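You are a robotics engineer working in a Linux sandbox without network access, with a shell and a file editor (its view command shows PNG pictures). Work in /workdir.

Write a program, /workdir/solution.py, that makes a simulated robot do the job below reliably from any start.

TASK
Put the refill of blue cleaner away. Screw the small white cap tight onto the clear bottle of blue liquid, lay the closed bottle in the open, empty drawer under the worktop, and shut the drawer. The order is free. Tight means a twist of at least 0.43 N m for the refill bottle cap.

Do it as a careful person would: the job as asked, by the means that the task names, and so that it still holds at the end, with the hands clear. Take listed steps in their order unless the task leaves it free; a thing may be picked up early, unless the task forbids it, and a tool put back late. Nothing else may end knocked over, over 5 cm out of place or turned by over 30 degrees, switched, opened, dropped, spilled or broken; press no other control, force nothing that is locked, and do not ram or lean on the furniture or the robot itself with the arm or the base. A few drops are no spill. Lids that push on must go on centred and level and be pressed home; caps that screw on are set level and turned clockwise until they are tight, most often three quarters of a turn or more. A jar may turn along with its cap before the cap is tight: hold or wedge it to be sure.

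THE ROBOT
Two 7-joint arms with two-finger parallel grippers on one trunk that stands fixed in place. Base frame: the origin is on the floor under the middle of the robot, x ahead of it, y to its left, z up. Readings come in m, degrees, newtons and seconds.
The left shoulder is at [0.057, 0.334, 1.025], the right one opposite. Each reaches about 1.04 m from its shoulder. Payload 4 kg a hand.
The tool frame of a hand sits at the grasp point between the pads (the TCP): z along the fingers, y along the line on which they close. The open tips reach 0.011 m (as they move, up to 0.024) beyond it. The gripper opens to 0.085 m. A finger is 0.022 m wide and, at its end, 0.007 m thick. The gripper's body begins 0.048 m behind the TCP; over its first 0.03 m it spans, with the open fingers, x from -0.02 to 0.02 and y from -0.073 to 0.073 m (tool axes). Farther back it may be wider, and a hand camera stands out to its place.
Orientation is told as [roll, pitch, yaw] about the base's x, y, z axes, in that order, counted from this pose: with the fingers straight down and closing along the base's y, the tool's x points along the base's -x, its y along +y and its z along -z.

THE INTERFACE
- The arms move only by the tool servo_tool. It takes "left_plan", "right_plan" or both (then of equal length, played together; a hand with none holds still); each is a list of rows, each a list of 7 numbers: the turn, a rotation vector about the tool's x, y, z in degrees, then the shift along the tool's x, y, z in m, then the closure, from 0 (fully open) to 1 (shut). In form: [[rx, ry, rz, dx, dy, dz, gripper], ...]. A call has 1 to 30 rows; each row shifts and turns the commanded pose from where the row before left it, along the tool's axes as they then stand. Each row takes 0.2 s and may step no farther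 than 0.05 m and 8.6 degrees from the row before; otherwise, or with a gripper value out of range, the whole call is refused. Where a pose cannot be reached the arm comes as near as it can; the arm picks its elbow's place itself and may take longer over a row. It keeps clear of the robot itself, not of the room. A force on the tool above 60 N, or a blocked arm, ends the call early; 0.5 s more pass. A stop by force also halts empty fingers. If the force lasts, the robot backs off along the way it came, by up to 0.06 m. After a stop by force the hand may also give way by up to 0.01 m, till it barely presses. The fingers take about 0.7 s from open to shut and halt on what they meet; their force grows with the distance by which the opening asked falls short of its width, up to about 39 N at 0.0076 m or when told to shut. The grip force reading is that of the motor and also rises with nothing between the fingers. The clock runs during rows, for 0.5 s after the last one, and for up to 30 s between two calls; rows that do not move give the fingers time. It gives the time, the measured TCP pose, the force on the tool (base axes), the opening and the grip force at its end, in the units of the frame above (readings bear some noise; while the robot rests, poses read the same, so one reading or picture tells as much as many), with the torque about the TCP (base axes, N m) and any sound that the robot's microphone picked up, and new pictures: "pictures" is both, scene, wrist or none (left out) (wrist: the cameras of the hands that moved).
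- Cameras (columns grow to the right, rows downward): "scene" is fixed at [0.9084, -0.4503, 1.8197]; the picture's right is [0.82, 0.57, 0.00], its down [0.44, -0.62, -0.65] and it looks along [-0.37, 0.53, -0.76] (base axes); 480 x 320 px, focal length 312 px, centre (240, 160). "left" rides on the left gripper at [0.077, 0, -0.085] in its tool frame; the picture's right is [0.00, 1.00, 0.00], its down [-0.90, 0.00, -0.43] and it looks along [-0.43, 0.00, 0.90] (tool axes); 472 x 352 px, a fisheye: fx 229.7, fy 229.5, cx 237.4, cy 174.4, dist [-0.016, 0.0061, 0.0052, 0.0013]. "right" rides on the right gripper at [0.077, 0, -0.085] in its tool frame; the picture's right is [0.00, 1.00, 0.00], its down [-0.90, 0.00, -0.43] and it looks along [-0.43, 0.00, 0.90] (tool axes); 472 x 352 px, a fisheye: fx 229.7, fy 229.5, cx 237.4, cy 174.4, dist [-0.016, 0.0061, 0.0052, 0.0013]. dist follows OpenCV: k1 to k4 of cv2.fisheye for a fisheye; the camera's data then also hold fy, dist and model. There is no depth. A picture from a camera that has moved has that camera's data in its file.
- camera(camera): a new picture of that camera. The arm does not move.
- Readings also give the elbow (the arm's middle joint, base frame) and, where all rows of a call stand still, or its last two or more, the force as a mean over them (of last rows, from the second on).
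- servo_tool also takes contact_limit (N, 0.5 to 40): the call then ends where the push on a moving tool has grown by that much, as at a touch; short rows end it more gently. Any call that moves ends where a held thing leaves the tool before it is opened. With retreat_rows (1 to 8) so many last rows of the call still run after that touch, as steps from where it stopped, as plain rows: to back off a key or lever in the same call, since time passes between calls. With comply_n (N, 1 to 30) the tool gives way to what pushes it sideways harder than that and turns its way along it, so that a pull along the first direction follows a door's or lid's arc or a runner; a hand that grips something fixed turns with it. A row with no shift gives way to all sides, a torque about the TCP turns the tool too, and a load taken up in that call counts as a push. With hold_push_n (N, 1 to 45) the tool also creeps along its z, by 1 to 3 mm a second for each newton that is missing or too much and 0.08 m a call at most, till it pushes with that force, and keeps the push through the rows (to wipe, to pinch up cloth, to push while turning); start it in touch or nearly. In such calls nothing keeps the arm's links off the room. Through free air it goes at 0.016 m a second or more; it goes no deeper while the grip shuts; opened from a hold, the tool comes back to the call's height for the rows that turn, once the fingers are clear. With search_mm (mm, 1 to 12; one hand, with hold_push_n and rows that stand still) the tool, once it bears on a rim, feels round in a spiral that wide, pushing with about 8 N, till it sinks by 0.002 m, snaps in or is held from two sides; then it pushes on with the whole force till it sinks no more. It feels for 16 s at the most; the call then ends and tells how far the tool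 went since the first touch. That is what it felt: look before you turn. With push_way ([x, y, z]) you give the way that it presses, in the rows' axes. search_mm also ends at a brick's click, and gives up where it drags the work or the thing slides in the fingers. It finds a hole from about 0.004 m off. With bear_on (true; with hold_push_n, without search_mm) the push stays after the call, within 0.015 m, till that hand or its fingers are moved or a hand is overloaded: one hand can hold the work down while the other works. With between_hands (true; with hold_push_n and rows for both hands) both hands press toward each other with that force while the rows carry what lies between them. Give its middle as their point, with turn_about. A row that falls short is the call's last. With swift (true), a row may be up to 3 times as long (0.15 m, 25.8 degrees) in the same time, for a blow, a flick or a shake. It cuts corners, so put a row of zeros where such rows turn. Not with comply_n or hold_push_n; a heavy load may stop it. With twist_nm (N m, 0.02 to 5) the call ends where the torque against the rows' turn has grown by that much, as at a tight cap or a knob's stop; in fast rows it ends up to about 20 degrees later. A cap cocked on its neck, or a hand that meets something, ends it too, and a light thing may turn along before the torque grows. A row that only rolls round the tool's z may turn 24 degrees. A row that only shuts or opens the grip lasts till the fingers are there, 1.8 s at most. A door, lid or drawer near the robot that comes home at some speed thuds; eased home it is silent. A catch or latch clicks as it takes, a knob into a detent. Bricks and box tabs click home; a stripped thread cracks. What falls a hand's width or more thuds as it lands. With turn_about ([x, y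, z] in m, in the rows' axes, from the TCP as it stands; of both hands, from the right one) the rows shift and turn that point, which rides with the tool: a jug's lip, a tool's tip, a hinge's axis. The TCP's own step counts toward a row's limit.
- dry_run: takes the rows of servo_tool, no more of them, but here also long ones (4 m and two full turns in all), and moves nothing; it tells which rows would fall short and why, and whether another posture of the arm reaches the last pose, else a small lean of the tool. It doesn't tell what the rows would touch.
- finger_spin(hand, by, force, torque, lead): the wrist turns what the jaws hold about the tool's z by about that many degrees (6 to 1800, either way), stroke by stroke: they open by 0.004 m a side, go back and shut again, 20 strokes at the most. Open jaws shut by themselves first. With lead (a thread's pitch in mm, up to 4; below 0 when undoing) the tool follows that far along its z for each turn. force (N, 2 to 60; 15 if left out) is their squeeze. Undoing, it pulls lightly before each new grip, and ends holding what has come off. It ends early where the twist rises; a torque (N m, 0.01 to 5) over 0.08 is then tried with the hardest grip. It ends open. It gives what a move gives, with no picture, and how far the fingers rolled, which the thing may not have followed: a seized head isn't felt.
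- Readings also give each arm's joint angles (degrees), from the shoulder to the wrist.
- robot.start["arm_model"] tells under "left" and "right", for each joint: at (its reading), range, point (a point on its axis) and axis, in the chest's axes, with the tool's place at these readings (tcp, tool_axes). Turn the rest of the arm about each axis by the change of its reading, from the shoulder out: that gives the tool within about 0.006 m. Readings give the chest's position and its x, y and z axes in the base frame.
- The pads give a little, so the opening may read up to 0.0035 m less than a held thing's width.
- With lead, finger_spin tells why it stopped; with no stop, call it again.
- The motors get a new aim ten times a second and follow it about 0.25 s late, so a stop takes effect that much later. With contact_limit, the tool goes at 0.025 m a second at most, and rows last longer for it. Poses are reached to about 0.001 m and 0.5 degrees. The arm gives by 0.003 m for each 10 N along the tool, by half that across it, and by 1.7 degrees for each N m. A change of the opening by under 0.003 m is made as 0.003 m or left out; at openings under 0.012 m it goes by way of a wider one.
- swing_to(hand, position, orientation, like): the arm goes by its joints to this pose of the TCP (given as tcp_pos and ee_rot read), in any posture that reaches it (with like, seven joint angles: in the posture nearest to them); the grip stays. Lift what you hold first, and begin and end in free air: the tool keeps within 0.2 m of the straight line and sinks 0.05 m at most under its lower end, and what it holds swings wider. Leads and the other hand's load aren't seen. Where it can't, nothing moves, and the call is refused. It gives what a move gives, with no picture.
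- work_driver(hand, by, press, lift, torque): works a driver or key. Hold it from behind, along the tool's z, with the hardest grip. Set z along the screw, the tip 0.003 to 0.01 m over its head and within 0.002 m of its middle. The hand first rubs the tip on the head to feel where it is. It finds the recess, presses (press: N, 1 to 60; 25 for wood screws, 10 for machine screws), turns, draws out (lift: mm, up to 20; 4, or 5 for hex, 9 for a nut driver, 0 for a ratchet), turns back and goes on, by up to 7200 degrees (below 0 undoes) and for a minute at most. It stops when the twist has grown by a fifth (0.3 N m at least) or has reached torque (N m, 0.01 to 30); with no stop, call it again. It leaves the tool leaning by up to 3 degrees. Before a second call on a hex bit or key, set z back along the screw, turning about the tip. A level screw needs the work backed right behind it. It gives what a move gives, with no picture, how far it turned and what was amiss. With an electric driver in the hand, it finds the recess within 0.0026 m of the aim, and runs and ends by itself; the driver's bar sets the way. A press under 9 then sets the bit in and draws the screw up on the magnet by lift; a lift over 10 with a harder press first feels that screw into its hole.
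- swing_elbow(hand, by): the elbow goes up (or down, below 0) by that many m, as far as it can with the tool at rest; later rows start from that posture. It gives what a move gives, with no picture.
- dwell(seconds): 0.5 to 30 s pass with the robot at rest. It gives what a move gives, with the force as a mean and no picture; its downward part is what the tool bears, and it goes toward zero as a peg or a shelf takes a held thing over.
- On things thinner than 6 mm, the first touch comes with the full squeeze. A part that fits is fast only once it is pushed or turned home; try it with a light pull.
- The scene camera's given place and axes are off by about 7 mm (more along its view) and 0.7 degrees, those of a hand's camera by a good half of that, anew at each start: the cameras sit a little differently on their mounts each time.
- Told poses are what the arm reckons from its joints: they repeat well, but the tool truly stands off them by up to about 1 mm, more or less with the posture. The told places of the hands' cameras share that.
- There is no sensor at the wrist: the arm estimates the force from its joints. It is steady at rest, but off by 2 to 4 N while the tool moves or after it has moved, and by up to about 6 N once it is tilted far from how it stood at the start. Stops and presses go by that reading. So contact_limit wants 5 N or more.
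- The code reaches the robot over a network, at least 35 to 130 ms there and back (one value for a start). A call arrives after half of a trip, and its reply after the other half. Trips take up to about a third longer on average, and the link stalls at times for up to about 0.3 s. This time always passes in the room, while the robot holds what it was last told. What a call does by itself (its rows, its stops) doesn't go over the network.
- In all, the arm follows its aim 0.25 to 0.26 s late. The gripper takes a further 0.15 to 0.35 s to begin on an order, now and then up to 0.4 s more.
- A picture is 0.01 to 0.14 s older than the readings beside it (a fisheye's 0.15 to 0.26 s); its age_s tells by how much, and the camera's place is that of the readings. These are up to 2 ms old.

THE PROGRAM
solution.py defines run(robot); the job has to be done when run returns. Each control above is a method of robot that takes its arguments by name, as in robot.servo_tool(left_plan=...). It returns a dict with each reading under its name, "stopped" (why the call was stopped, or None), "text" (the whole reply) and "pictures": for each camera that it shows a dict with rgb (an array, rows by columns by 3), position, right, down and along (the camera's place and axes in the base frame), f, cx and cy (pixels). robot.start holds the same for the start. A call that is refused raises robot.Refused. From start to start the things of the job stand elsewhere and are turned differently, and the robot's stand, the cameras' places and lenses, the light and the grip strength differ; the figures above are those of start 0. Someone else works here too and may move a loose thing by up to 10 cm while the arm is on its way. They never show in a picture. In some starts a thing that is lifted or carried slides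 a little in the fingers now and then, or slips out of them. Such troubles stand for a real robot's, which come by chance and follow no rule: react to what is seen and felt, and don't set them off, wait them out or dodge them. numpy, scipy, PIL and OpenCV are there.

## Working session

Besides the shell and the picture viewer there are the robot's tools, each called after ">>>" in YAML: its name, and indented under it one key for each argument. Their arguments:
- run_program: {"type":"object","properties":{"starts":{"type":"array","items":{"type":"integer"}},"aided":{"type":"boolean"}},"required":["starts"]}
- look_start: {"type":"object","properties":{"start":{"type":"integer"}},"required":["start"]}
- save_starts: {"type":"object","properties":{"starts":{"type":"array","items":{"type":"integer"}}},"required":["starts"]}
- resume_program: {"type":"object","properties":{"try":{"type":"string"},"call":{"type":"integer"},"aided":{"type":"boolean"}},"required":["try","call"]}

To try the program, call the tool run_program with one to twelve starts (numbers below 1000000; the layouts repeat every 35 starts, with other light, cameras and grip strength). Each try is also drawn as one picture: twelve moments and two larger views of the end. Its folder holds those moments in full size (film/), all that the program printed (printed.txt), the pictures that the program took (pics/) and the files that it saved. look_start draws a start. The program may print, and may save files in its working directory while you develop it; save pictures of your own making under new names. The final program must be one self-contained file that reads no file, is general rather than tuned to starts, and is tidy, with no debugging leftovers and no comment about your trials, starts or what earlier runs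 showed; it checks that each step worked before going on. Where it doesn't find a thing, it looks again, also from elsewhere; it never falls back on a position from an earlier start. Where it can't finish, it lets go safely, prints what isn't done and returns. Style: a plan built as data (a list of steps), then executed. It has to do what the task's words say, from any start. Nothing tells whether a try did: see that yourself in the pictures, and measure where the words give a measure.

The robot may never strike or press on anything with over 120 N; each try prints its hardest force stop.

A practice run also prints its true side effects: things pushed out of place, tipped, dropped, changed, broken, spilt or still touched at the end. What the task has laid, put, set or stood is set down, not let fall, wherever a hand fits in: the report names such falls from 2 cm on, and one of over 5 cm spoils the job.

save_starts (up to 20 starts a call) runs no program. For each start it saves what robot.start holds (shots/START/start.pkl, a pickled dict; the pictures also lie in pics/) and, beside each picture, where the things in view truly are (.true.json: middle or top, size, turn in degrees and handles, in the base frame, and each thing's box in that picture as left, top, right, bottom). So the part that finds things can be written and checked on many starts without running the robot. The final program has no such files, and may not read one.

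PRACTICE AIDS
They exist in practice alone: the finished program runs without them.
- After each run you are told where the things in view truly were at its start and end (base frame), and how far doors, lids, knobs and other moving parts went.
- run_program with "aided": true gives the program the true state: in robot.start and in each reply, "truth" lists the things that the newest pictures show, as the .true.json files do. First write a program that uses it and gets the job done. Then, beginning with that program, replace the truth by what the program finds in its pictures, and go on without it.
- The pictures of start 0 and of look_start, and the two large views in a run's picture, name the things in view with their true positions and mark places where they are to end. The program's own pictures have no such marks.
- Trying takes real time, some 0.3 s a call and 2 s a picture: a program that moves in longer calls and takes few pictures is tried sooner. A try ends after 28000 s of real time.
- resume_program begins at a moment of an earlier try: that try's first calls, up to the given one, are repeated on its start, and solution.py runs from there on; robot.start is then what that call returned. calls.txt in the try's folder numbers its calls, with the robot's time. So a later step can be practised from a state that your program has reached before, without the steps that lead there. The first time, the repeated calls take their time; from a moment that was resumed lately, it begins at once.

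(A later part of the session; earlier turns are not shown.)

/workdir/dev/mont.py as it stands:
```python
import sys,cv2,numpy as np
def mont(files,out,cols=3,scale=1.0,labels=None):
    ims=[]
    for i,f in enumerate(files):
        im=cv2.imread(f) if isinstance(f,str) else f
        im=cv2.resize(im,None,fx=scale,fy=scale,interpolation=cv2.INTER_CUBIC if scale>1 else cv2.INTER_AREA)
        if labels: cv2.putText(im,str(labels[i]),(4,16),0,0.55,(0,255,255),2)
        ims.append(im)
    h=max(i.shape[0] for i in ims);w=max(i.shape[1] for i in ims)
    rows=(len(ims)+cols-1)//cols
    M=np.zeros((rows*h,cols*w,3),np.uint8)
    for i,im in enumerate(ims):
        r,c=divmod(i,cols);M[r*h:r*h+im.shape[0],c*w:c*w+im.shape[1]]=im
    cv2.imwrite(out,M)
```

```bash
cd /workdir; wc -l dev/final.py; sed -n 1,400p dev/final.py
```

```text
756 dev/final.py
"""Cap the refill bottle, lay it in the open drawer and shut the drawer.

The left hand takes the cap from above.  The right hand takes the bottle from the
side, stands it where both hands reach, holds it while the cap is screwed on, lays
it in the drawer and pushes the drawer shut.  Things are found by fitting their
outlines to the pictures.  Lengths are in m, angles in degrees, forces in N.
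"""
import warnings
from collections import Counter, namedtuple

import cv2
import numpy as np
from scipy.spatial.transform import Rotation

UP = np.array([0.0, 0.0, 1.0])
LEVEL = np.eye(3)[:2]

# The robot; its hand as balls (x, y, z, radius) in the tool frame.
UPPER_ARM, FOREARM, HAND = 0.421, 0.314, 0.3095
FULL_OPENING = 0.085
HAND_SHAPE = np.array([[0, 0.05, -0.05, 0.025], [0, -0.05, -0.05, 0.025], [0, 0, -0.11, 0.045],
                       [0, 0, -0.17, 0.047], [0.077, 0, -0.095, 0.035]])

# The furniture and the things; the bottle's profile as (radius, height).
WORKTOP, DRAWER_FLOOR = 0.91, 0.622
CAP_RADIUS, CAP_HEIGHT, CAP_OVERLAP = 0.0193, 0.016, 0.009
BOTTLE_RADIUS, BOTTLE_HEIGHT = 0.0365, 0.192
BOTTLE_PROFILE = [(0.0365, 0.005), (0.0365, 0.06), (0.0365, 0.127), (0.0295, 0.149), (0.0137, 0.171), (0.0137, 0.192)]
MOUTH = WORKTOP + BOTTLE_HEIGHT

# How the job is done.
CLEAR = MOUTH + 0.048                   # the left hand passes over the bottle at this height
CAP_IN_HAND = 0.017                     # the held cap's middle lies so far beyond the TCP
HIGH_GRIP, LOW_GRIP = 0.107, 0.068      # heights on the bottle: to keep it upright, to tip it
CAP_WIDTHS, BOTTLE_WIDTHS = (0.033, 0.044), (0.05, 0.075)
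TWIST = 0.6                             # N m, with a margin over what counts as tight
LEAST_TURN = 200                        # a cap that stops sooner sits askew
WAITING = (0.59, WORKTOP + 0.14)        # the right hand's distance from its shoulder, and its height
LOOKOUTS = [(-20, 0.5), (0, 0.42), (-38, 0.5), (-10, 0.58)]     # the left hand's azimuth and distance
ATTEMPTS = 5


class Setback(Exception):
    """A step did not work."""


# ---------------------------------------------------------------- geometry

def heading(azimuth):
    return np.array([np.cos(np.radians(azimuth)), np.sin(np.radians(azimuth)), 0.0])


def azimuth_of(vector):
    return float(np.degrees(np.arctan2(vector[1], vector[0])))


def at_height(point, z):
    return np.array([point[0], point[1], z])


def gap(a, b):
    """Distance between two points as seen from above."""
    return float(np.hypot(a[0] - b[0], a[1] - b[1]))


def turn(axis, degrees):
    return Rotation.from_rotvec(np.radians(degrees) * np.asarray(axis)).as_matrix()


def pointing(azimuth, dip):
    """Tool axes with the fingers along an azimuth, dipped, and the camera on top."""
    return turn(UP, azimuth) @ turn([0, 1, 0], 90 + dip) @ turn(UP, 180)


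FINGERS_DOWN = pointing(180, 90)


def room(poses, bottle):
    """The least distance between a hand in these poses and the standing bottle."""
    balls = np.array([place + HAND_SHAPE[:, :3] @ axes.T - bottle for place, axes in poses])
    radii, heights = np.transpose(BOTTLE_PROFILE)
    z = np.linspace(0, BOTTLE_HEIGHT, 25)
    aside = np.maximum(np.hypot(balls[..., :1], balls[..., 1:2]) - np.interp(z, heights, radii), 0)
    return float((np.hypot(aside, balls[..., 2:] - z) - HAND_SHAPE[:, 3:]).min())


# ---------------------------------------------------------------- seeing

class View:
    """A picture together with the camera that took it."""

    def __init__(self, picture, correction=0.0):
        self.colours = cv2.GaussianBlur(np.float32(picture["rgb"]), (0, 0), 0.8)
        self.axes = np.column_stack([picture["right"], picture["down"], picture["along"]])
        self.eye = np.array(picture["position"]) + correction
        self.focal = np.array([picture["f"], picture.get("fy", picture["f"])])
        self.centre = np.array([picture["cx"], picture["cy"]])
        self.fisheye = [*picture["dist"][::-1], 1.0] if picture.get("model") == "fisheye" else None

    def project(self, points):
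        local = (points - self.eye) @ self.axes
        radius = np.maximum(np.hypot(local[..., 0], local[..., 1]), 1e-9)
        if self.fisheye is None:
            scale = 1 / np.maximum(local[..., 2], 1e-3)
        else:
            angle = np.arctan2(radius, local[..., 2])
            scale = angle * np.polyval(self.fisheye, angle ** 2) / radius
        return local[..., :2] * scale[..., None] * self.focal + self.centre

    def read(self, pixels):
        """Colours at pixels; NaN outside the picture."""
        flat = np.float32(pixels.reshape(len(pixels), -1, 2))
        colours = cv2.remap(self.colours, flat, None, cv2.INTER_LINEAR, borderValue=(np.nan,) * 4)
        return colours.reshape(pixels.shape[:-1] + (3,))

    def steps(self, strokes, reach=1.0):
        """Colour step across strokes (rows of points): their left side less their right, as seen."""
        pixels = self.project(strokes)
        middles, ways = (pixels[..., 1:, :] + pixels[..., :-1, :]) / 2, np.diff(pixels, axis=-2)
        left = reach * ways[..., ::-1] * [1, -1] / np.maximum(np.linalg.norm(ways, axis=-1, keepdims=True), 1e-9)
        return np.nan_to_num(self.read(middles + left) - self.read(middles - left)).mean(axis=-2)

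    def edges(self, strokes):
        """The same, less what a smooth gradient would give."""
        return self.steps(strokes, 1.2) - self.steps(strokes, 3.6) / 3


def best_place(merit, near, ways, spans, grain, finest=0.0002):
    """The place with the highest merit within the spans along the given ways; and that merit."""
    spans = np.array(spans, float)
    while True:
        grid = np.meshgrid(*[np.arange(-span, span + grain / 2, grain) for span in spans])
        places = near + np.stack(grid, -1).reshape(-1, len(spans)) @ np.array(ways)
        merits = np.concatenate([merit(part) for part in np.array_split(places, len(places) // 2000 + 1)])
        near = places[merits.argmax()]
        if grain <= finest:
            return near, float(merits.max())
        spans, grain = np.minimum(spans, grain * 4 / 3), grain / 3


def found(thing, least, place, merit):
    if merit < least:
        raise Setback(f"{thing} is not to be seen where it was looked for")
    return place


def soften(strength, half):
    return strength / (strength + half)


def ring(radius, z, first=0.0, last=360.0, strokes=16, points=3):
    """A level circle or arc as strokes that have its inside on their left, seen from above."""
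    angles = np.radians(first + (last - first) * (np.arange(strokes)[:, None] + np.linspace(0, 1, points)) / strokes)
    return np.stack([radius * np.cos(angles), radius * np.sin(angles), np.full_like(angles, z)], -1)


def outline_merit(view, places, strokes):
    return soften(np.linalg.norm(view.edges(places[:, None, None] + strokes), axis=-1), 10.0).mean(-1)


def camera_error(shots):
    """How far a hand's camera sits from its told place (tool axes), by its open fingertips."""
    corners = np.array([(0.008, 0.0426, 0.011), (0, 0.0426, 0.011), (-0.008, 0.0426, 0.011),
                        (-0.011, 0.0426, 0.008), (-0.011, 0.0426, -0.006), (-0.011, 0.0426, -0.02)])
    tips = np.array([np.linspace(corners[i], corners[i + 1], 8)[::-side] * [1, side, 1]
                     for side in (1, -1) for i in (0, 1, 3, 4)])

    def merit(errors):
        steps = [view.steps(place + (tips - errors[:, None, None]) @ axes.T) for view, place, axes in shots]
        return np.sqrt(np.maximum(np.mean(steps, -1), 0)).mean((0, 2))
    return best_place(merit, np.zeros(3), np.eye(3), [0.012] * 3, 0.0015)[0]


def find_edge(view):
    """The worktop's front edge: the way into the worktop, and the distance from the robot."""
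    def merit(lines):
        inward = np.column_stack([np.cos(2 * lines[:, 0]), np.sin(2 * lines[:, 0]), 0 * lines[:, 0]])
        along = np.cross(inward, UP)
        middle = lines[:, 1:] * inward + (along @ view.eye)[:, None] * along + WORKTOP * UP
        marks = (np.arange(-6, 6)[:, None] + np.linspace(0, 1, 4)) * 0.07
        steps = view.steps(middle[:, None, None] + marks[..., None] * along[:, None, None], 2.0).mean(-1)
        return soften(np.maximum(steps, 0), 60.0).mean(-1)
    half_angle, distance = found("the worktop's edge", 0.3,
                                 *best_place(merit, np.array([0, 0.6]), np.eye(2), [0.8, 0.35], 0.004, 0.0005))
    return heading(np.degrees(2 * half_angle)), distance


def find_drawer(views, inward, distance):
    """The floor's point under the middle of the open drawer's front, by the top edges of front and sides."""
    frame = np.array([inward, np.cross(inward, UP), UP])
    lines = [((depth, -0.224, 0.735), (depth, 0.224, 0.735)) for depth in (0.0, 0.019)]
    lines += [((0.04, side, 0.707), (0.3, side, 0.707)) for side in (-0.192, -0.18, 0.18, 0.192)]
    strokes = np.array([np.linspace(a, b, 16) for a, b in lines]).reshape(-1, 4, 3) @ frame

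    def merit(places):
        return np.mean([outline_merit(view, places, strokes) for view in views], 0)
    near = np.array([distance - 0.35, 0.3, 0.0]) @ frame
    return found("the open drawer", 0.5, *best_place(merit, near, frame[:2], [0.12, 0.6], 0.004, 0.001))


def find_cap(view, near, ways, spans, least):
    """The cap on the worktop: a plain, light disc with a sharp rim all round."""
    rim, inside = ring(CAP_RADIUS, CAP_HEIGHT), ring(0.55 * CAP_RADIUS, CAP_HEIGHT, strokes=8)

    def merit(places):
        sharp = view.edges(places[:, None, None] + rim).mean(-1)
        weaker_half = np.sort(soften(np.maximum(sharp, -0.6 * sharp), 5.0))[:, :8]
        pattern = np.linalg.norm(view.steps(places[:, None, None] + inside, 1.2), axis=-1)
        return weaker_half.mean(-1) - soften(pattern, 12.0).mean(-1)
    grain = (view.eye[2] - WORKTOP) / 220
    return found("the cap", least, *best_place(merit, near, ways, spans, grain, 0.0004))


def fit_cap(view, near, ways, spans):
    """The middle of the lower rim of a level cap close under the camera."""
    front = azimuth_of(view.eye - near)
    strokes = np.vstack([ring(CAP_RADIUS, CAP_HEIGHT, points=4), ring(CAP_RADIUS, 0.0, front - 50, front + 50, 4, 4)])
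    return found("the cap", 0.4, *best_place(lambda places: outline_merit(view, places, strokes),
                                             near, ways, spans, 0.0007))


def blueness(colours):
    return np.nan_to_num(colours[..., 2] - colours[..., :2].max(-1))


def blue_merit(view, places):
    """How much the picture shows a column of blue as wide as the bottle at each place."""
    side = np.cross(UP, places - view.eye)
    side /= np.linalg.norm(side, axis=-1, keepdims=True)
    across, z = np.meshgrid([-0.055, -0.022, 0.0, 0.022, 0.055], [0.012, 0.04, 0.07, 0.105])
    points = places[:, None, None] + across[..., None] * side[:, None, None] + z[..., None] * UP
    blue = np.clip((blueness(view.read(view.project(points))) - 6) / 25, 0, 1)
    return blue[..., 1:4].mean((1, 2)) - blue[..., ::4].mean((1, 2))


def find_bottle(views, near, ways, spans):
    """The foot of the standing bottle, roughly, by its blue liquid."""
    return found("the bottle", 0.3, *best_place(lambda places: sum(blue_merit(view, places) for view in views),
                                                near, ways, spans, 0.008, 0.003))


def fit_bottle(view, near, span):
    """The foot of the standing bottle, by its flanks and the near rim of its base."""
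    toward = at_height(view.eye - near, 0.0)
    distance, front = np.linalg.norm(toward), azimuth_of(toward)
    strokes = list(ring(BOTTLE_RADIUS - 0.0015, 0.001, front - 70, front + 70, 4, 6))
    for low, high in zip(BOTTLE_PROFILE, BOTTLE_PROFILE[1:]):
        radius, z = np.linspace(low, high, 14)[1:-1].reshape(2, 6, 2).transpose(2, 0, 1)
        slope = (high[0] - low[0]) / (high[1] - low[1])
        cosine = np.clip((radius + slope * (view.eye[2] - WORKTOP - z)) / distance, -1, 1)[..., None]
        for side in (1, -1):
            normal = (cosine * toward + side * np.sqrt(1 - cosine ** 2) * np.cross(UP, toward)) / distance
            strokes.extend(radius[..., None] * normal + z[..., None] * UP)

    def merit(places):
        return outline_merit(view, places, np.array(strokes)) * (blue_merit(view, places) > 0.1)
    return found("the bottle", 0.4, *best_place(merit, near, LEVEL, [span, span], 0.001))


# ---------------------------------------------------------------- moving

class Arm:
    """One arm with its gripper and camera."""

    def __init__(self, robot, side, readings):
        self.robot, self.side, self.readings = robot, side, readings
        joints = np.array(robot.start["arm_model"][side]["point"])
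        chest_axes = np.array(robot.start["chest axes"])
        self.shoulder = robot.start["chest position"] + at_height(joints[0], joints[1][2]) @ chest_axes
        self.closure = 0.0
        self.shots, self.camera_error = [], np.zeros(3)

    @property
    def place(self):
        return np.array(self.readings[f"{self.side}_tcp_pos"], float)

    @property
    def axes(self):
        return Rotation.from_euler("xyz", self.readings[f"{self.side}_ee_rot"], degrees=True).as_matrix() @ FINGERS_DOWN

    def holds(self, widths):
        return self.closure == 1.0 and widths[0] < self.readings[f"{self.side}_width"] < widths[1]

    def bearing(self, point):
        return azimuth_of(point - self.shoulder)

    def out(self, azimuth, distance, z):
        return at_height(self.shoulder + distance * heading(azimuth), z)

    def look(self, calibrate=False):
        """A new picture; to calibrate the camera by it, the fingers must be wide open."""
        picture = self.robot.camera(camera=self.side)["pictures"][self.side]
        if calibrate:
            self.shots.append((View(picture), self.place, self.axes))
            self.camera_error = camera_error(self.shots[-3:])
        return View(picture, self.axes @ self.camera_error)

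    def call(self, control, **arguments):
        reply = getattr(self.robot, control)(**arguments)
        self.readings.update({"heard": None, **reply})
        return reply

    def play(self, rows, **options):
        """Run rows; returns why they were stopped, or None."""
        for first in range(0, len(rows), 30):
            plan = {f"{self.side}_plan": rows[first:first + 30]}
            stopped = self.call("servo_tool", **plan, **options)["stopped"]
            if stopped:
                return stopped
        return None

    def glide(self, place, axes=None, step=0.03, **options):
        """Go straight toward a pose; returns why the arm was stopped, or None."""
        start = self.axes
        shift = place - self.place
        twist = np.zeros(3) if axes is None else Rotation.from_matrix(start.T @ axes).as_rotvec(degrees=True)
        count = int(max(np.linalg.norm(shift) / step, np.linalg.norm(twist) / 4)) + 1
        rows = [[*twist / count, *shift / count @ start @ turn(twist, i / count), self.closure] for i in range(count)]
        return self.play(np.array(rows).tolist(), **options)

    def move(self, place, axes=None, **options):
        """Go straight to a pose through free air."""
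        self.arrive(place, self.glide(place, axes, **options))

    def sweep(self, azimuth, distance, z):
        """Go round the shoulder, the hand level and pointing outward, no nearer than the elbow allows."""
        here = [self.bearing(self.place), gap(self.place, self.shoulder), self.place[2]]
        legs = int(abs(azimuth - here[0]) / 15) + 1
        for waypoint in np.linspace(here, [azimuth, max(distance, 0.575), z], legs + 1)[1:]:
            self.move(self.out(*waypoint), pointing(waypoint[0], 0))

    def touch(self, place, force):
        """Go slowly toward a place, until the hand or what it holds meets something."""
        if not self.glide(place, step=0.003, contact_limit=force):
            raise Setback(f"the {self.side} hand met nothing where it should have")

    def arrive(self, place, stopped):
        if stopped or np.linalg.norm(self.place - place) > 0.008:
            raise Setback(f"the {self.side} hand did not get there ({stopped or 'out of reach'})")

    def posture(self, place, axes):
        """Joint angles for a pose, elbow up; None where the arm is too short or too long for it."""
        wrist = place - HAND * axes[:, 2] - self.shoulder
        cosine = (wrist @ wrist - UPPER_ARM ** 2 - FOREARM ** 2) / (2 * UPPER_ARM * FOREARM)
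        if not -0.81 < cosine < 0.96:
            return None
        elbow = np.arccos(cosine)
        lift = (np.arctan2(np.hypot(*wrist[:2]), wrist[2])
                - np.arctan2(FOREARM * np.sin(elbow), UPPER_ARM + FOREARM * cosine))
        forearm = turn(UP, azimuth_of(wrist)) @ turn([0, 1, 0], np.degrees(lift + elbow))
        with warnings.catch_warnings(action="ignore"):
            twist, bend, roll = Rotation.from_matrix(forearm.T @ axes @ turn(UP, 180)).as_euler("ZYZ", degrees=True)
        if axes[2, 2] > -0.6:
            twist, bend, roll = twist % 360 - 180, -bend, roll % 360 - 180
        mirror = 1 if self.side == "left" else -1
        return [-mirror * azimuth_of(wrist), np.degrees(lift), 0.0, np.degrees(elbow),
                mirror * twist, bend, mirror * roll]

    def reaches(self, place, axes):
        joints = self.posture(place, axes)
        return joints is not None and abs(joints[5]) < 114 and abs(joints[6]) < 165

    def from_above(self, place, yaw):
        """The pose at a place with level jaws and the fingers as steep as the arm allows, or None."""
        leaning = (pointing(yaw, 90 + lean) for lean in sorted(range(-45, 46, 3), key=abs))
        return next(((place, axes) for axes in leaning if self.reaches(place, axes)), None)

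    def swing(self, place, axes):
        """Go by the joints to a pose in free air."""
        with warnings.catch_warnings(action="ignore"):
            angles = Rotation.from_matrix(axes @ FINGERS_DOWN.T).as_euler("xyz", degrees=True)
        joints = self.posture(place, axes)
        if joints is None:
            raise Setback(f"the {self.side} hand cannot reach that far")
        reply = self.call("swing_to", hand=self.side, position=place.tolist(), orientation=angles.tolist(),
                          like=[float(angle) for angle in joints])
        self.arrive(place, reply["stopped"])

    def grip(self, opening):
        self.closure = 1.0 - opening / FULL_OPENING
        self.play([[0.0] * 6 + [self.closure]])


# ---------------------------------------------------------------- the job

class Job:
    """What is known of the scene and of the work so far, and the steps of the job."""

    def __init__(self, robot):
        self.robot, self.readings = robot, dict(robot.start)
        self.left, self.right = Arm(robot, "left", self.readings), Arm(robot, "right", self.readings)
        self.origin = self.inward = self.along = self.front = None      # the worktop's edge over the drawer
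        self.cap = self.bottle = None                                   # where they last stood
        self.yaw = self.cap_axes = None                                 # how the cap was taken
        self.way_back = []                                              # of the right hand, out of the drawer
        self.attempt = self.turned = 0
        self.capped = self.tight = self.laid = self.shut = False

    def at(self, depth, along, z):
        """A point so far in from the worktop's edge and so far right of the drawer's middle."""
```

```bash
cd /workdir; sed -n 400,800p dev/final.py; cat dev/shim.py; cat dev/data.py
```

```text
        """A point so far in from the worktop's edge and so far right of the drawer's middle."""
        return at_height(self.origin + depth * self.inward + along * self.along, z)

    def depth(self, point):
        return float((point - self.origin) @ self.inward)

    def within_left_reach(self, distance, z):
        """The point near the worktop's edge at this distance from the left shoulder."""
        depth = 0.075 - self.depth(self.left.shoulder)
        along = np.sqrt(max(distance ** 2 - depth ** 2, 0.0))
        return at_height(self.left.shoulder + depth * self.inward + along * self.along, z)

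    def scene(self):
        return View(self.robot.camera(camera="scene")["pictures"]["scene"])

    def overview(self):
        """A picture of the worktop from the left hand, from elsewhere at each attempt."""
        azimuth, distance = LOOKOUTS[self.attempt % len(LOOKOUTS)]
        self.left.swing(self.left.out(azimuth, distance, WORKTOP + 0.31), pointing(azimuth, 60))
        return self.left.look()

    def over_drawer(self):
        """The azimuth at which the right hand waits."""
        return self.right.bearing(self.at(-0.15, 0, 0))

    def sidestep(self):
        """0, 1, -1, 2, -2 and so on with each attempt, to look from elsewhere."""
        return -(-1) ** self.attempt * ((self.attempt + 1) // 2)

    def survey(self):
        view = self.overview()
        inward, distance = find_edge(view)
        drawer = find_drawer([view, self.right.look()], inward, distance)
        self.inward, self.along, self.front = inward, np.cross(inward, UP), drawer @ inward - distance
        self.origin = drawer - self.front * inward
        self.right.swing(self.right.out(self.over_drawer(), *WAITING), pointing(self.over_drawer(), 0))
        self.right.look(calibrate=True)

    # The bottle.

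    def sight_bottle(self, *views):
        views = [self.scene(), self.right.look(), *views]
        return find_bottle(views, self.at(0.2, -0.1, WORKTOP), [self.inward, self.along], [0.19, 0.5])

    def grasp_bottle(self, height):
        """Take the standing bottle from the side, looking at it again on the way."""
        right = self.right
        if self.attempt:
            right.sweep(right.bearing(self.bottle) - 5 * self.sidestep(), *WAITING)
        self.bottle = self.sight_bottle()
        for back, span in ((0.14, 0.04), (0.08, 0.02)):
            right.sweep(right.bearing(self.bottle), gap(self.bottle, right.shoulder) - back, WORKTOP + HIGH_GRIP)
            self.bottle = fit_bottle(right.look(calibrate=True), self.bottle, span)
        azimuth, distance = right.bearing(self.bottle), gap(self.bottle, right.shoulder)
        right.sweep(azimuth, distance - 0.06, WORKTOP + height)
        right.move(right.out(azimuth, distance + 0.002, WORKTOP + height), step=0.015)
        right.grip(0.0)
        if not right.holds(BOTTLE_WIDTHS):
            raise Setback("the bottle is not between the fingers")
        self.bottle = at_height(right.place, WORKTOP)

    def carry_bottle(self, *goals):
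        """Lift the bottle a little and carry it upright; a stretched arm draws it in as it lifts."""
        right = self.right
        z = right.place[2] + 0.02
        right.glide(right.out(right.bearing(right.place), min(gap(right.place, right.shoulder), 0.88), z), step=0.01)
        if not right.holds(BOTTLE_WIDTHS):
            raise Setback("the bottle slipped out")
        for goal in goals:
            right.move(at_height(goal, z), pointing(right.bearing(goal), 0), step=0.02)

    def stand_bottle(self):
        self.right.touch(self.right.place - 0.045 * UP, 6)
        self.bottle = at_height(self.right.place, WORKTOP)
        self.leave_bottle()

    def leave_bottle(self):
        right = self.right
        right.grip(FULL_OPENING)
        right.sweep(right.bearing(right.place), gap(right.place, right.shoulder) - 0.14, WORKTOP + HIGH_GRIP)

    def bottle_in_reach(self):
        return self.bottle is not None and gap(self.bottle, self.left.shoulder) < 0.58

    def bring_bottle(self):
        self.grasp_bottle(HIGH_GRIP)
        self.carry_bottle(self.within_left_reach(0.555, WORKTOP))
        self.stand_bottle()

    def hold_bottle(self):
        self.grasp_bottle(HIGH_GRIP)

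    # The cap.

    def way_to_cap(self, cap, yaw):
        """Poses from high over the cap down to the grip; None where one is out of reach."""
        poses = [self.left.from_above(cap + height * UP, yaw) for height in (0.27, 0.11, 0.06, 0.025)]
        if None in poses:
            return None
        axes = poses[-1][1]
        lowest_corner = 0.011 * abs(axes[2, 0])
        return [*poses[:-1], (cap + (CAP_HEIGHT / 2 + lowest_corner) * UP - CAP_IN_HAND * axes[:, 2], axes)]

    def choose_yaw(self):
        """Turn the hand clear of the bottle, upright if it can be, its jaws along the worktop's edge."""
        def merit(yaw):
            way = self.way_to_cap(self.cap, yaw)
            if way is None:
                return -np.inf
            lean = sum(abs(axes[2, 0]) for _, axes in way)
            liked = -heading(yaw + 50 * self.sidestep()) @ self.inward
            return min(room(way, self.bottle), 0.04) - 0.015 * lean + 0.005 * liked
        return max(range(0, 360, 10), key=merit)

    def make_room(self):
        away = (self.bottle - self.cap) / gap(self.bottle, self.cap)
        goal = self.cap + 0.14 * away
        self.grasp_bottle(HIGH_GRIP)
        self.carry_bottle(goal + max(0.06 - self.depth(goal), 0.0) * self.inward)
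        self.stand_bottle()

    def approach_cap(self, station):
        way = self.way_to_cap(self.cap, self.yaw)
        if way is None:
            raise Setback("the cap is out of reach")
        return way[station]

    def take_cap(self):
        left = self.left
        view = self.overview()
        self.bottle = self.sight_bottle(view)
        self.cap = find_cap(view, self.at(0.18, -0.15, WORKTOP), [self.inward, self.along], [0.19, 0.45], 0.3)
        if gap(self.cap, self.bottle) < BOTTLE_RADIUS:
            raise Setback("what looked like the cap is the bottle")
        self.yaw = self.choose_yaw()
        if room([self.approach_cap(-1)], self.bottle) < 0.005:
            self.make_room()
            raise Setback("the bottle stood too close to the cap")
        for station, go in enumerate((left.swing, left.move, left.move)):
            go(*self.approach_cap(station))
            view = left.look(calibrate=True)
            self.cap = find_cap(view, self.cap, LEVEL, [0.02, 0.02], 0.16)
            bottle = self.sight_bottle(view)
            if gap(bottle, self.bottle) > 0.03 and room([self.approach_cap(-1)], bottle) < 0.005:
                raise Setback("the bottle has come in the way")
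        place, self.cap_axes = self.approach_cap(-1)
        left.grip(0.066)
        left.move(place, self.cap_axes, step=0.005, contact_limit=8)
        left.grip(0.0)
        if not left.holds(CAP_WIDTHS):
            raise Setback("the cap is not between the fingers")
        self.clear_left()

    def clear_left(self):
        """Raise the left hand over the bottle and let it wait at the side, over the worktop."""
        left = self.left
        if left.place[2] < CLEAR - 0.01:
            over = at_height(left.place, CLEAR)
            left.move(*(left.from_above(over, self.yaw) or [over]))
        if left.holds(CAP_WIDTHS):
            left.move(self.within_left_reach(0.42, CLEAR + 0.03), self.cap_axes)
        else:
            left.swing(left.out(0, 0.42, CLEAR + 0.07), pointing(0, 75))

    def held_cap(self):
        left = self.left
        near = left.place + CAP_IN_HAND * left.axes[:, 2] - CAP_HEIGHT / 2 * UP
        return fit_cap(left.look(), near, left.axes.T, [0.008, 0.002, 0.009])

    def seat_cap(self):
        left = self.left
        left.move(at_height(self.bottle, CLEAR), self.cap_axes, step=0.02)
        left.move(left.place + at_height(self.bottle, MOUTH + 0.007) - self.held_cap(), step=0.008)
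        left.touch(left.place - 0.028 * UP, 6)
        if not left.holds(CAP_WIDTHS):
            raise Setback("the cap slipped out")
        if self.held_cap()[2] > MOUTH - CAP_OVERLAP / 2:
            left.play([[0.0] * 6 + [1.0]] * 3, hold_push_n=8, search_mm=7)
        cap = self.held_cap()
        if cap[2] > MOUTH - CAP_OVERLAP / 3 or gap(cap, self.bottle) > 0.01:
            raise Setback("the cap does not go over the neck")
        left.grip(0.06)
        self.capped, self.turned = True, 0

    def tighten_cap(self):
        left = self.left
        left.grip(0.06)
        upright = pointing(self.yaw, 90)
        if gap(left.place, self.bottle) > 0.02:
            left.swing(*left.from_above(at_height(self.bottle, CLEAR + 0.03), self.yaw))
        left.move(at_height(self.bottle, MOUTH + 0.016), upright, step=0.005)
        self.capped = False
        fit_cap(left.look(), at_height(self.bottle, MOUTH - CAP_OVERLAP), np.eye(3), [0.006] * 3)
        self.capped = True
        reply = left.call("finger_spin", hand="left", by=720, force=20, torque=TWIST, lead=3)
        self.turned += reply["fingers rolled"]
        if "rose to the torque" not in str(reply["stopped"]):
            raise Setback("the cap has not come tight")
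        jammed = self.turned < LEAST_TURN
        if jammed:
            left.call("finger_spin", hand="left", by=-720, force=20, torque=2 * TWIST, lead=-3)
            self.turned = 0
        left.grip(0.0)
        on_cap = left.place
        if not left.glide(on_cap + 0.018 * UP, step=0.002, contact_limit=8):
            self.capped, self.cap_axes = False, left.axes
            raise Setback("the cap has not taken the thread")
        left.glide(on_cap, step=0.002)
        left.grip(0.07)
        if jammed:
            raise Setback("the cap jammed before it was down")
        self.tight = True
        self.clear_left()

    def put_cap_down(self):
        left = self.left
        for shift in (0.0, 0.08, 0.16, -0.08):
            way = self.way_to_cap(self.cap + shift * self.along + 0.02 * self.inward, self.yaw)
            if way and room(way, self.bottle) > 0.01:
                for pose in way[:-1]:
                    left.move(*pose)
                left.move(way[-1][0] + 0.012 * UP, self.cap_axes)
                left.touch(left.place - 0.025 * UP, 6)
                left.grip(0.066)
                return self.clear_left()

    # The drawer.

    def go_down(self, route):
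        """Take the right hand along a route, and keep the way back."""
        for go, place, axes in route:
            self.way_back.append((go, self.right.place, self.right.axes))
            go(place, axes)

    def come_up(self):
        while self.way_back:
            go, place, axes = self.way_back[-1]
            go(place, axes)
            self.way_back.pop()

    def lies_in_drawer(self, view):
        """Whether the picture shows a bottle's worth of blue in the drawer."""
        depths, alongs = np.arange(self.front + 0.03, -0.03, 0.01), np.arange(-0.17, 0.17, 0.01)
        points = [[self.at(depth, along, DRAWER_FLOOR + BOTTLE_RADIUS) for depth in depths] for along in alongs]
        colours = view.read(view.project(np.array(points)))
        blue = blueness(colours / np.nanmedian(colours, (0, 1))) > 0.1
        return blue.sum() * 0.01 ** 2 > 0.002

    def lay_bottle(self):
        right = self.right
        if right.holds(BOTTLE_WIDTHS):
            self.leave_bottle()
        self.grasp_bottle(LOW_GRIP)
        outside, inside = self.at(-0.12, 0, WORKTOP + 0.1), self.at(self.front + 0.164, 0, WORKTOP + 0.01)
        down = pointing(azimuth_of(self.inward), 90)
        self.carry_bottle(self.at(0.06, -0.1, WORKTOP), outside)
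        self.go_down([(right.move, outside, pointing(right.bearing(outside), 20)),
                      (right.swing, inside, pointing(right.bearing(inside), 70)),
                      (right.move, at_height(inside, DRAWER_FLOOR + 0.2), down),
                      (right.move, at_height(inside, DRAWER_FLOOR + 0.065), down)])
        right.touch(at_height(inside, DRAWER_FLOOR + 0.015), 10)
        right.grip(FULL_OPENING)
        right.move(at_height(inside, DRAWER_FLOOR + 0.2))
        self.laid = self.lies_in_drawer(right.look())
        self.come_up()

    def shut_drawer(self):
        right = self.right
        azimuth = azimuth_of(self.inward)
        right.closure = 1.0
        self.go_down([(right.move, self.at(-0.25, 0.08, 0.84), pointing(azimuth - 10, 25)),
                      (right.move, self.at(self.front - 0.07, 0.08, 0.82), pointing(azimuth, 35)),
                      (right.move, self.at(self.front - 0.07, 0.08, 0.7), pointing(azimuth, 35))])
        self.way_back.append((right.move, right.place, right.axes))
        right.move(self.at(-0.04, 0.08, 0.7), pointing(azimuth, 25), step=0.015, contact_limit=25)
        right.touch(self.at(0.045, 0.08, 0.7), 15)
        if "click" not in str(self.readings["heard"]) and self.depth(right.place) < 0:
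            raise Setback("the drawer stops short")
        self.way_back.clear()
        right.move(right.place - 0.1 * self.inward)
        right.closure = 0.0
        right.move(self.at(-0.2, 0.08, 0.85))
        self.shut = True

    # After a setback.

    def regroup(self):
        """Stand the bottle down and withdraw both hands; a loose cap stays in the left one."""
        left, right = self.left, self.right
        if self.origin is None:
            return
        if self.capped or not left.holds(CAP_WIDTHS):
            left.grip(FULL_OPENING)
        self.clear_left()
        was_down = bool(self.way_back)
        self.come_up()
        if right.holds(BOTTLE_WIDTHS):
            if was_down or self.depth(right.place) < 0.02:
                goal = self.within_left_reach(0.555, WORKTOP + LOW_GRIP + 0.03)
                right.move(goal, pointing(right.bearing(goal), 0), step=0.02)
            self.stand_bottle()
        else:
            self.leave_bottle()
        right.sweep(self.over_drawer(), *WAITING)
        if self.tight and not self.laid:
            self.laid = self.lies_in_drawer(self.scene())

    def give_up(self):
        self.regroup()
        if self.left.holds(CAP_WIDTHS):
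            self.put_cap_down()


Step = namedtuple("Step", "aim action done")

PLAN = [
    Step("find the worktop and the drawer", Job.survey, lambda job: job.origin is not None),
    Step("pick up the cap", Job.take_cap, lambda job: job.capped or job.left.holds(CAP_WIDTHS)),
    Step("stand the bottle where both hands reach", Job.bring_bottle, lambda job: job.tight or job.bottle_in_reach()),
    Step("hold the bottle", Job.hold_bottle, lambda job: job.tight or job.right.holds(BOTTLE_WIDTHS)),
    Step("set the cap on the neck", Job.seat_cap, lambda job: job.capped),
    Step("screw the cap tight", Job.tighten_cap, lambda job: job.tight),
    Step("lay the bottle in the drawer", Job.lay_bottle, lambda job: job.laid),
    Step("shut the drawer", Job.shut_drawer, lambda job: job.shut),
]


def run(robot):
    """Do the first step that is not done, until none is left or one has failed too often."""
    job, failures, upset = Job(robot), Counter(), False

    def undone():
        return [step for step in PLAN if not step.done(job)]

    while undone() and max(failures.values(), default=0) < ATTEMPTS:
        step = undone()[0]
        try:
            if upset:
                job.regroup()
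                upset = False
                continue
            job.attempt = failures[step]
            step.action(job)
            if set(undone()) & set(PLAN[:PLAN.index(step) + 1]):
                raise Setback("the check after it failed")
        except (Setback, robot.Refused) as why:
            print(f"Could not {step.aim}: {why}.")
            failures[step] += 1
            upset = True
    if not undone():
        print("The bottle is capped and lies in the shut drawer.")
        return
    try:
        job.give_up()
    except (Setback, robot.Refused) as why:
        print(f"Could not withdraw the hands: {why}.")
    print("Not done: " + "; ".join(step.aim for step in undone()) + ".")


# ======== practice-only logging ========
import pickle as _pk, traceback as _tb, time as _tm
_F = open('details.txt', 'w'); _T = {}; _DATA = []; _J = []
def _log(*a): print(*a, file=_F, flush=True)
def _note(r):
    for t in r.get('truth', []) or []: _T[t['name']] = t
def _r(v, n=1): return np.round(np.array(v, float) * 1000, n).tolist()
class _Robot:
    def __init__(self, robot): self._r = robot; self.start = robot.start; self.Refused = robot.Refused; _note(robot.start); self.n = 0
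    def __getattr__(self, name):
        f = getattr(self._r, name)
        def g(**k):
            self.n += 1
            try: r = f(**k)
            except self.Refused as e: _log('  #%d REFUSED' % self.n, name, e); raise
            _note(r)
            if name == 'camera':
                cam = k['camera']; d = dict(r['pictures'][cam]); d['rgb'] = cv2.imencode('.png', d['rgb'])[1]
                arm = _J[0].left if cam == 'left' else _J[0].right
                fr = [x.name for x in _tb.extract_stack()[:-1] if x.name not in ('look', 'w', 'run', '_run', 'scene')][-2:]
                _DATA.append(dict(tag=cam + ':' + '/'.join(fr), n=self.n, cam=cam, pic=d, T=dict(_T), seen=[t['name'] for t in r.get('truth', []) or []], place=arm.place, axes=arm.axes, err=arm.camera_error))
            else:
                side = k.get('hand') or ('left' if 'left_plan' in k else 'right')
                ex = {a: b for a, b in r.items() if a in ('stopped', 'heard', 'fingers rolled', 'strokes') and b}
                opt = {a: b for a, b in k.items() if a in ('contact_limit', 'search_mm', 'by')}
                _log('  #%d %.0fs' % (self.n, r['time_s']), name[:5], side, opt or '', _r(r[side + '_tcp_pos'], 0), 'w', _r(r[side + '_width']), 'F', np.round(r[side + '_ft_force']).tolist(), str(ex)[:200] if ex else '')
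            return r
        return g
_found = found
def found(thing, least, place, merit):
    fn = [x.name for x in _tb.extract_stack()][-3:-1]
    t = _T.get({'the cap': 'refill bottle cap', 'the bottle': 'refill bottle', 'the open drawer': 'second sink unit drawer'}.get(thing))
    e = ''
    if t:
        c = np.array(t['centre']) - {'the cap': 0.008, 'the bottle': 0.096}.get(thing, 0) * UP
        if 'drawer' in thing: c = at_height(c - 0.209 * heading(45), 0)
        e = 'err %s tilt %s' % (_r([(place - c) @ heading(45), (place - c) @ heading(-45), (place - c)[2]]), t.get('tilt'))
    _log('FOUND' if merit >= least else 'MISSED', '/'.join(fn), 'merit %.2f' % merit, _r(place, 0), e)
    return _found(thing, least, place, merit)
_lies = Job.lies_in_drawer
def _w(name):
    f = getattr(Job, name)
    def w(self, *a):
        _log('==', name, 'attempt', self.attempt)
        try: return f(self, *a)
        except Exception as e: _log('SETBACK', name, repr(e)); raise
    return w
PLAN = [Step(s.aim, _w(s.action.__name__), s.done) for s in PLAN]
for _n in ('regroup', 'give_up', 'make_room'): setattr(Job, _n, _w(_n))
_init = Job.__init__
def _i(self, robot): _init(self, robot); _J.append(self)
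Job.__init__ = _i
_run = run
def run(robot):
    try: _run(_Robot(robot))
    finally:
        _log('END', 'yaw', _J[0].yaw, 'cam', _r(_J[0].left.camera_error), _r(_J[0].right.camera_error), 'cpu %.0f' % _tm.process_time())
        _pk.dump(_DATA, open('data.pkl', 'wb'))
import sys,glob,pickle,cv2,numpy as np
sys.path.insert(0,'/workdir/dev')
from mont import mont
def recs(pat='*',tag=None):
    out=[]
    for d in sorted(glob.glob('/workdir/runs/'+pat)):
        try: D=pickle.load(open(d+'/data.pkl','rb'))
        except Exception: continue
        for r in D:
            if tag is None or r['tag'] in tag.split(','):
                r['pic']['rgb']=cv2.imdecode(r['pic']['rgb'],1); r['run']=d.split('/')[-1]; out.append(r)
    return out
if __name__=='__main__':
    R=recs(sys.argv[1],None if sys.argv[2]=='all' else sys.argv[2])
    a=int(sys.argv[3]) if len(sys.argv)>3 else 0; z=int(sys.argv[4]) if len(sys.argv)>4 else 99
    cols=int(sys.argv[5]) if len(sys.argv)>5 else 4; sc=float(sys.argv[6]) if len(sys.argv)>6 else 1
    R=R[a:z]; print(len(R))
    mont([r['pic']['rgb'][...,::-1].copy() for r in R],'/workdir/dev/m1.png',cols,sc,[r['run'][:3]+'/'+r['run'][9:]+' '+r['tag'] for r in R])
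```

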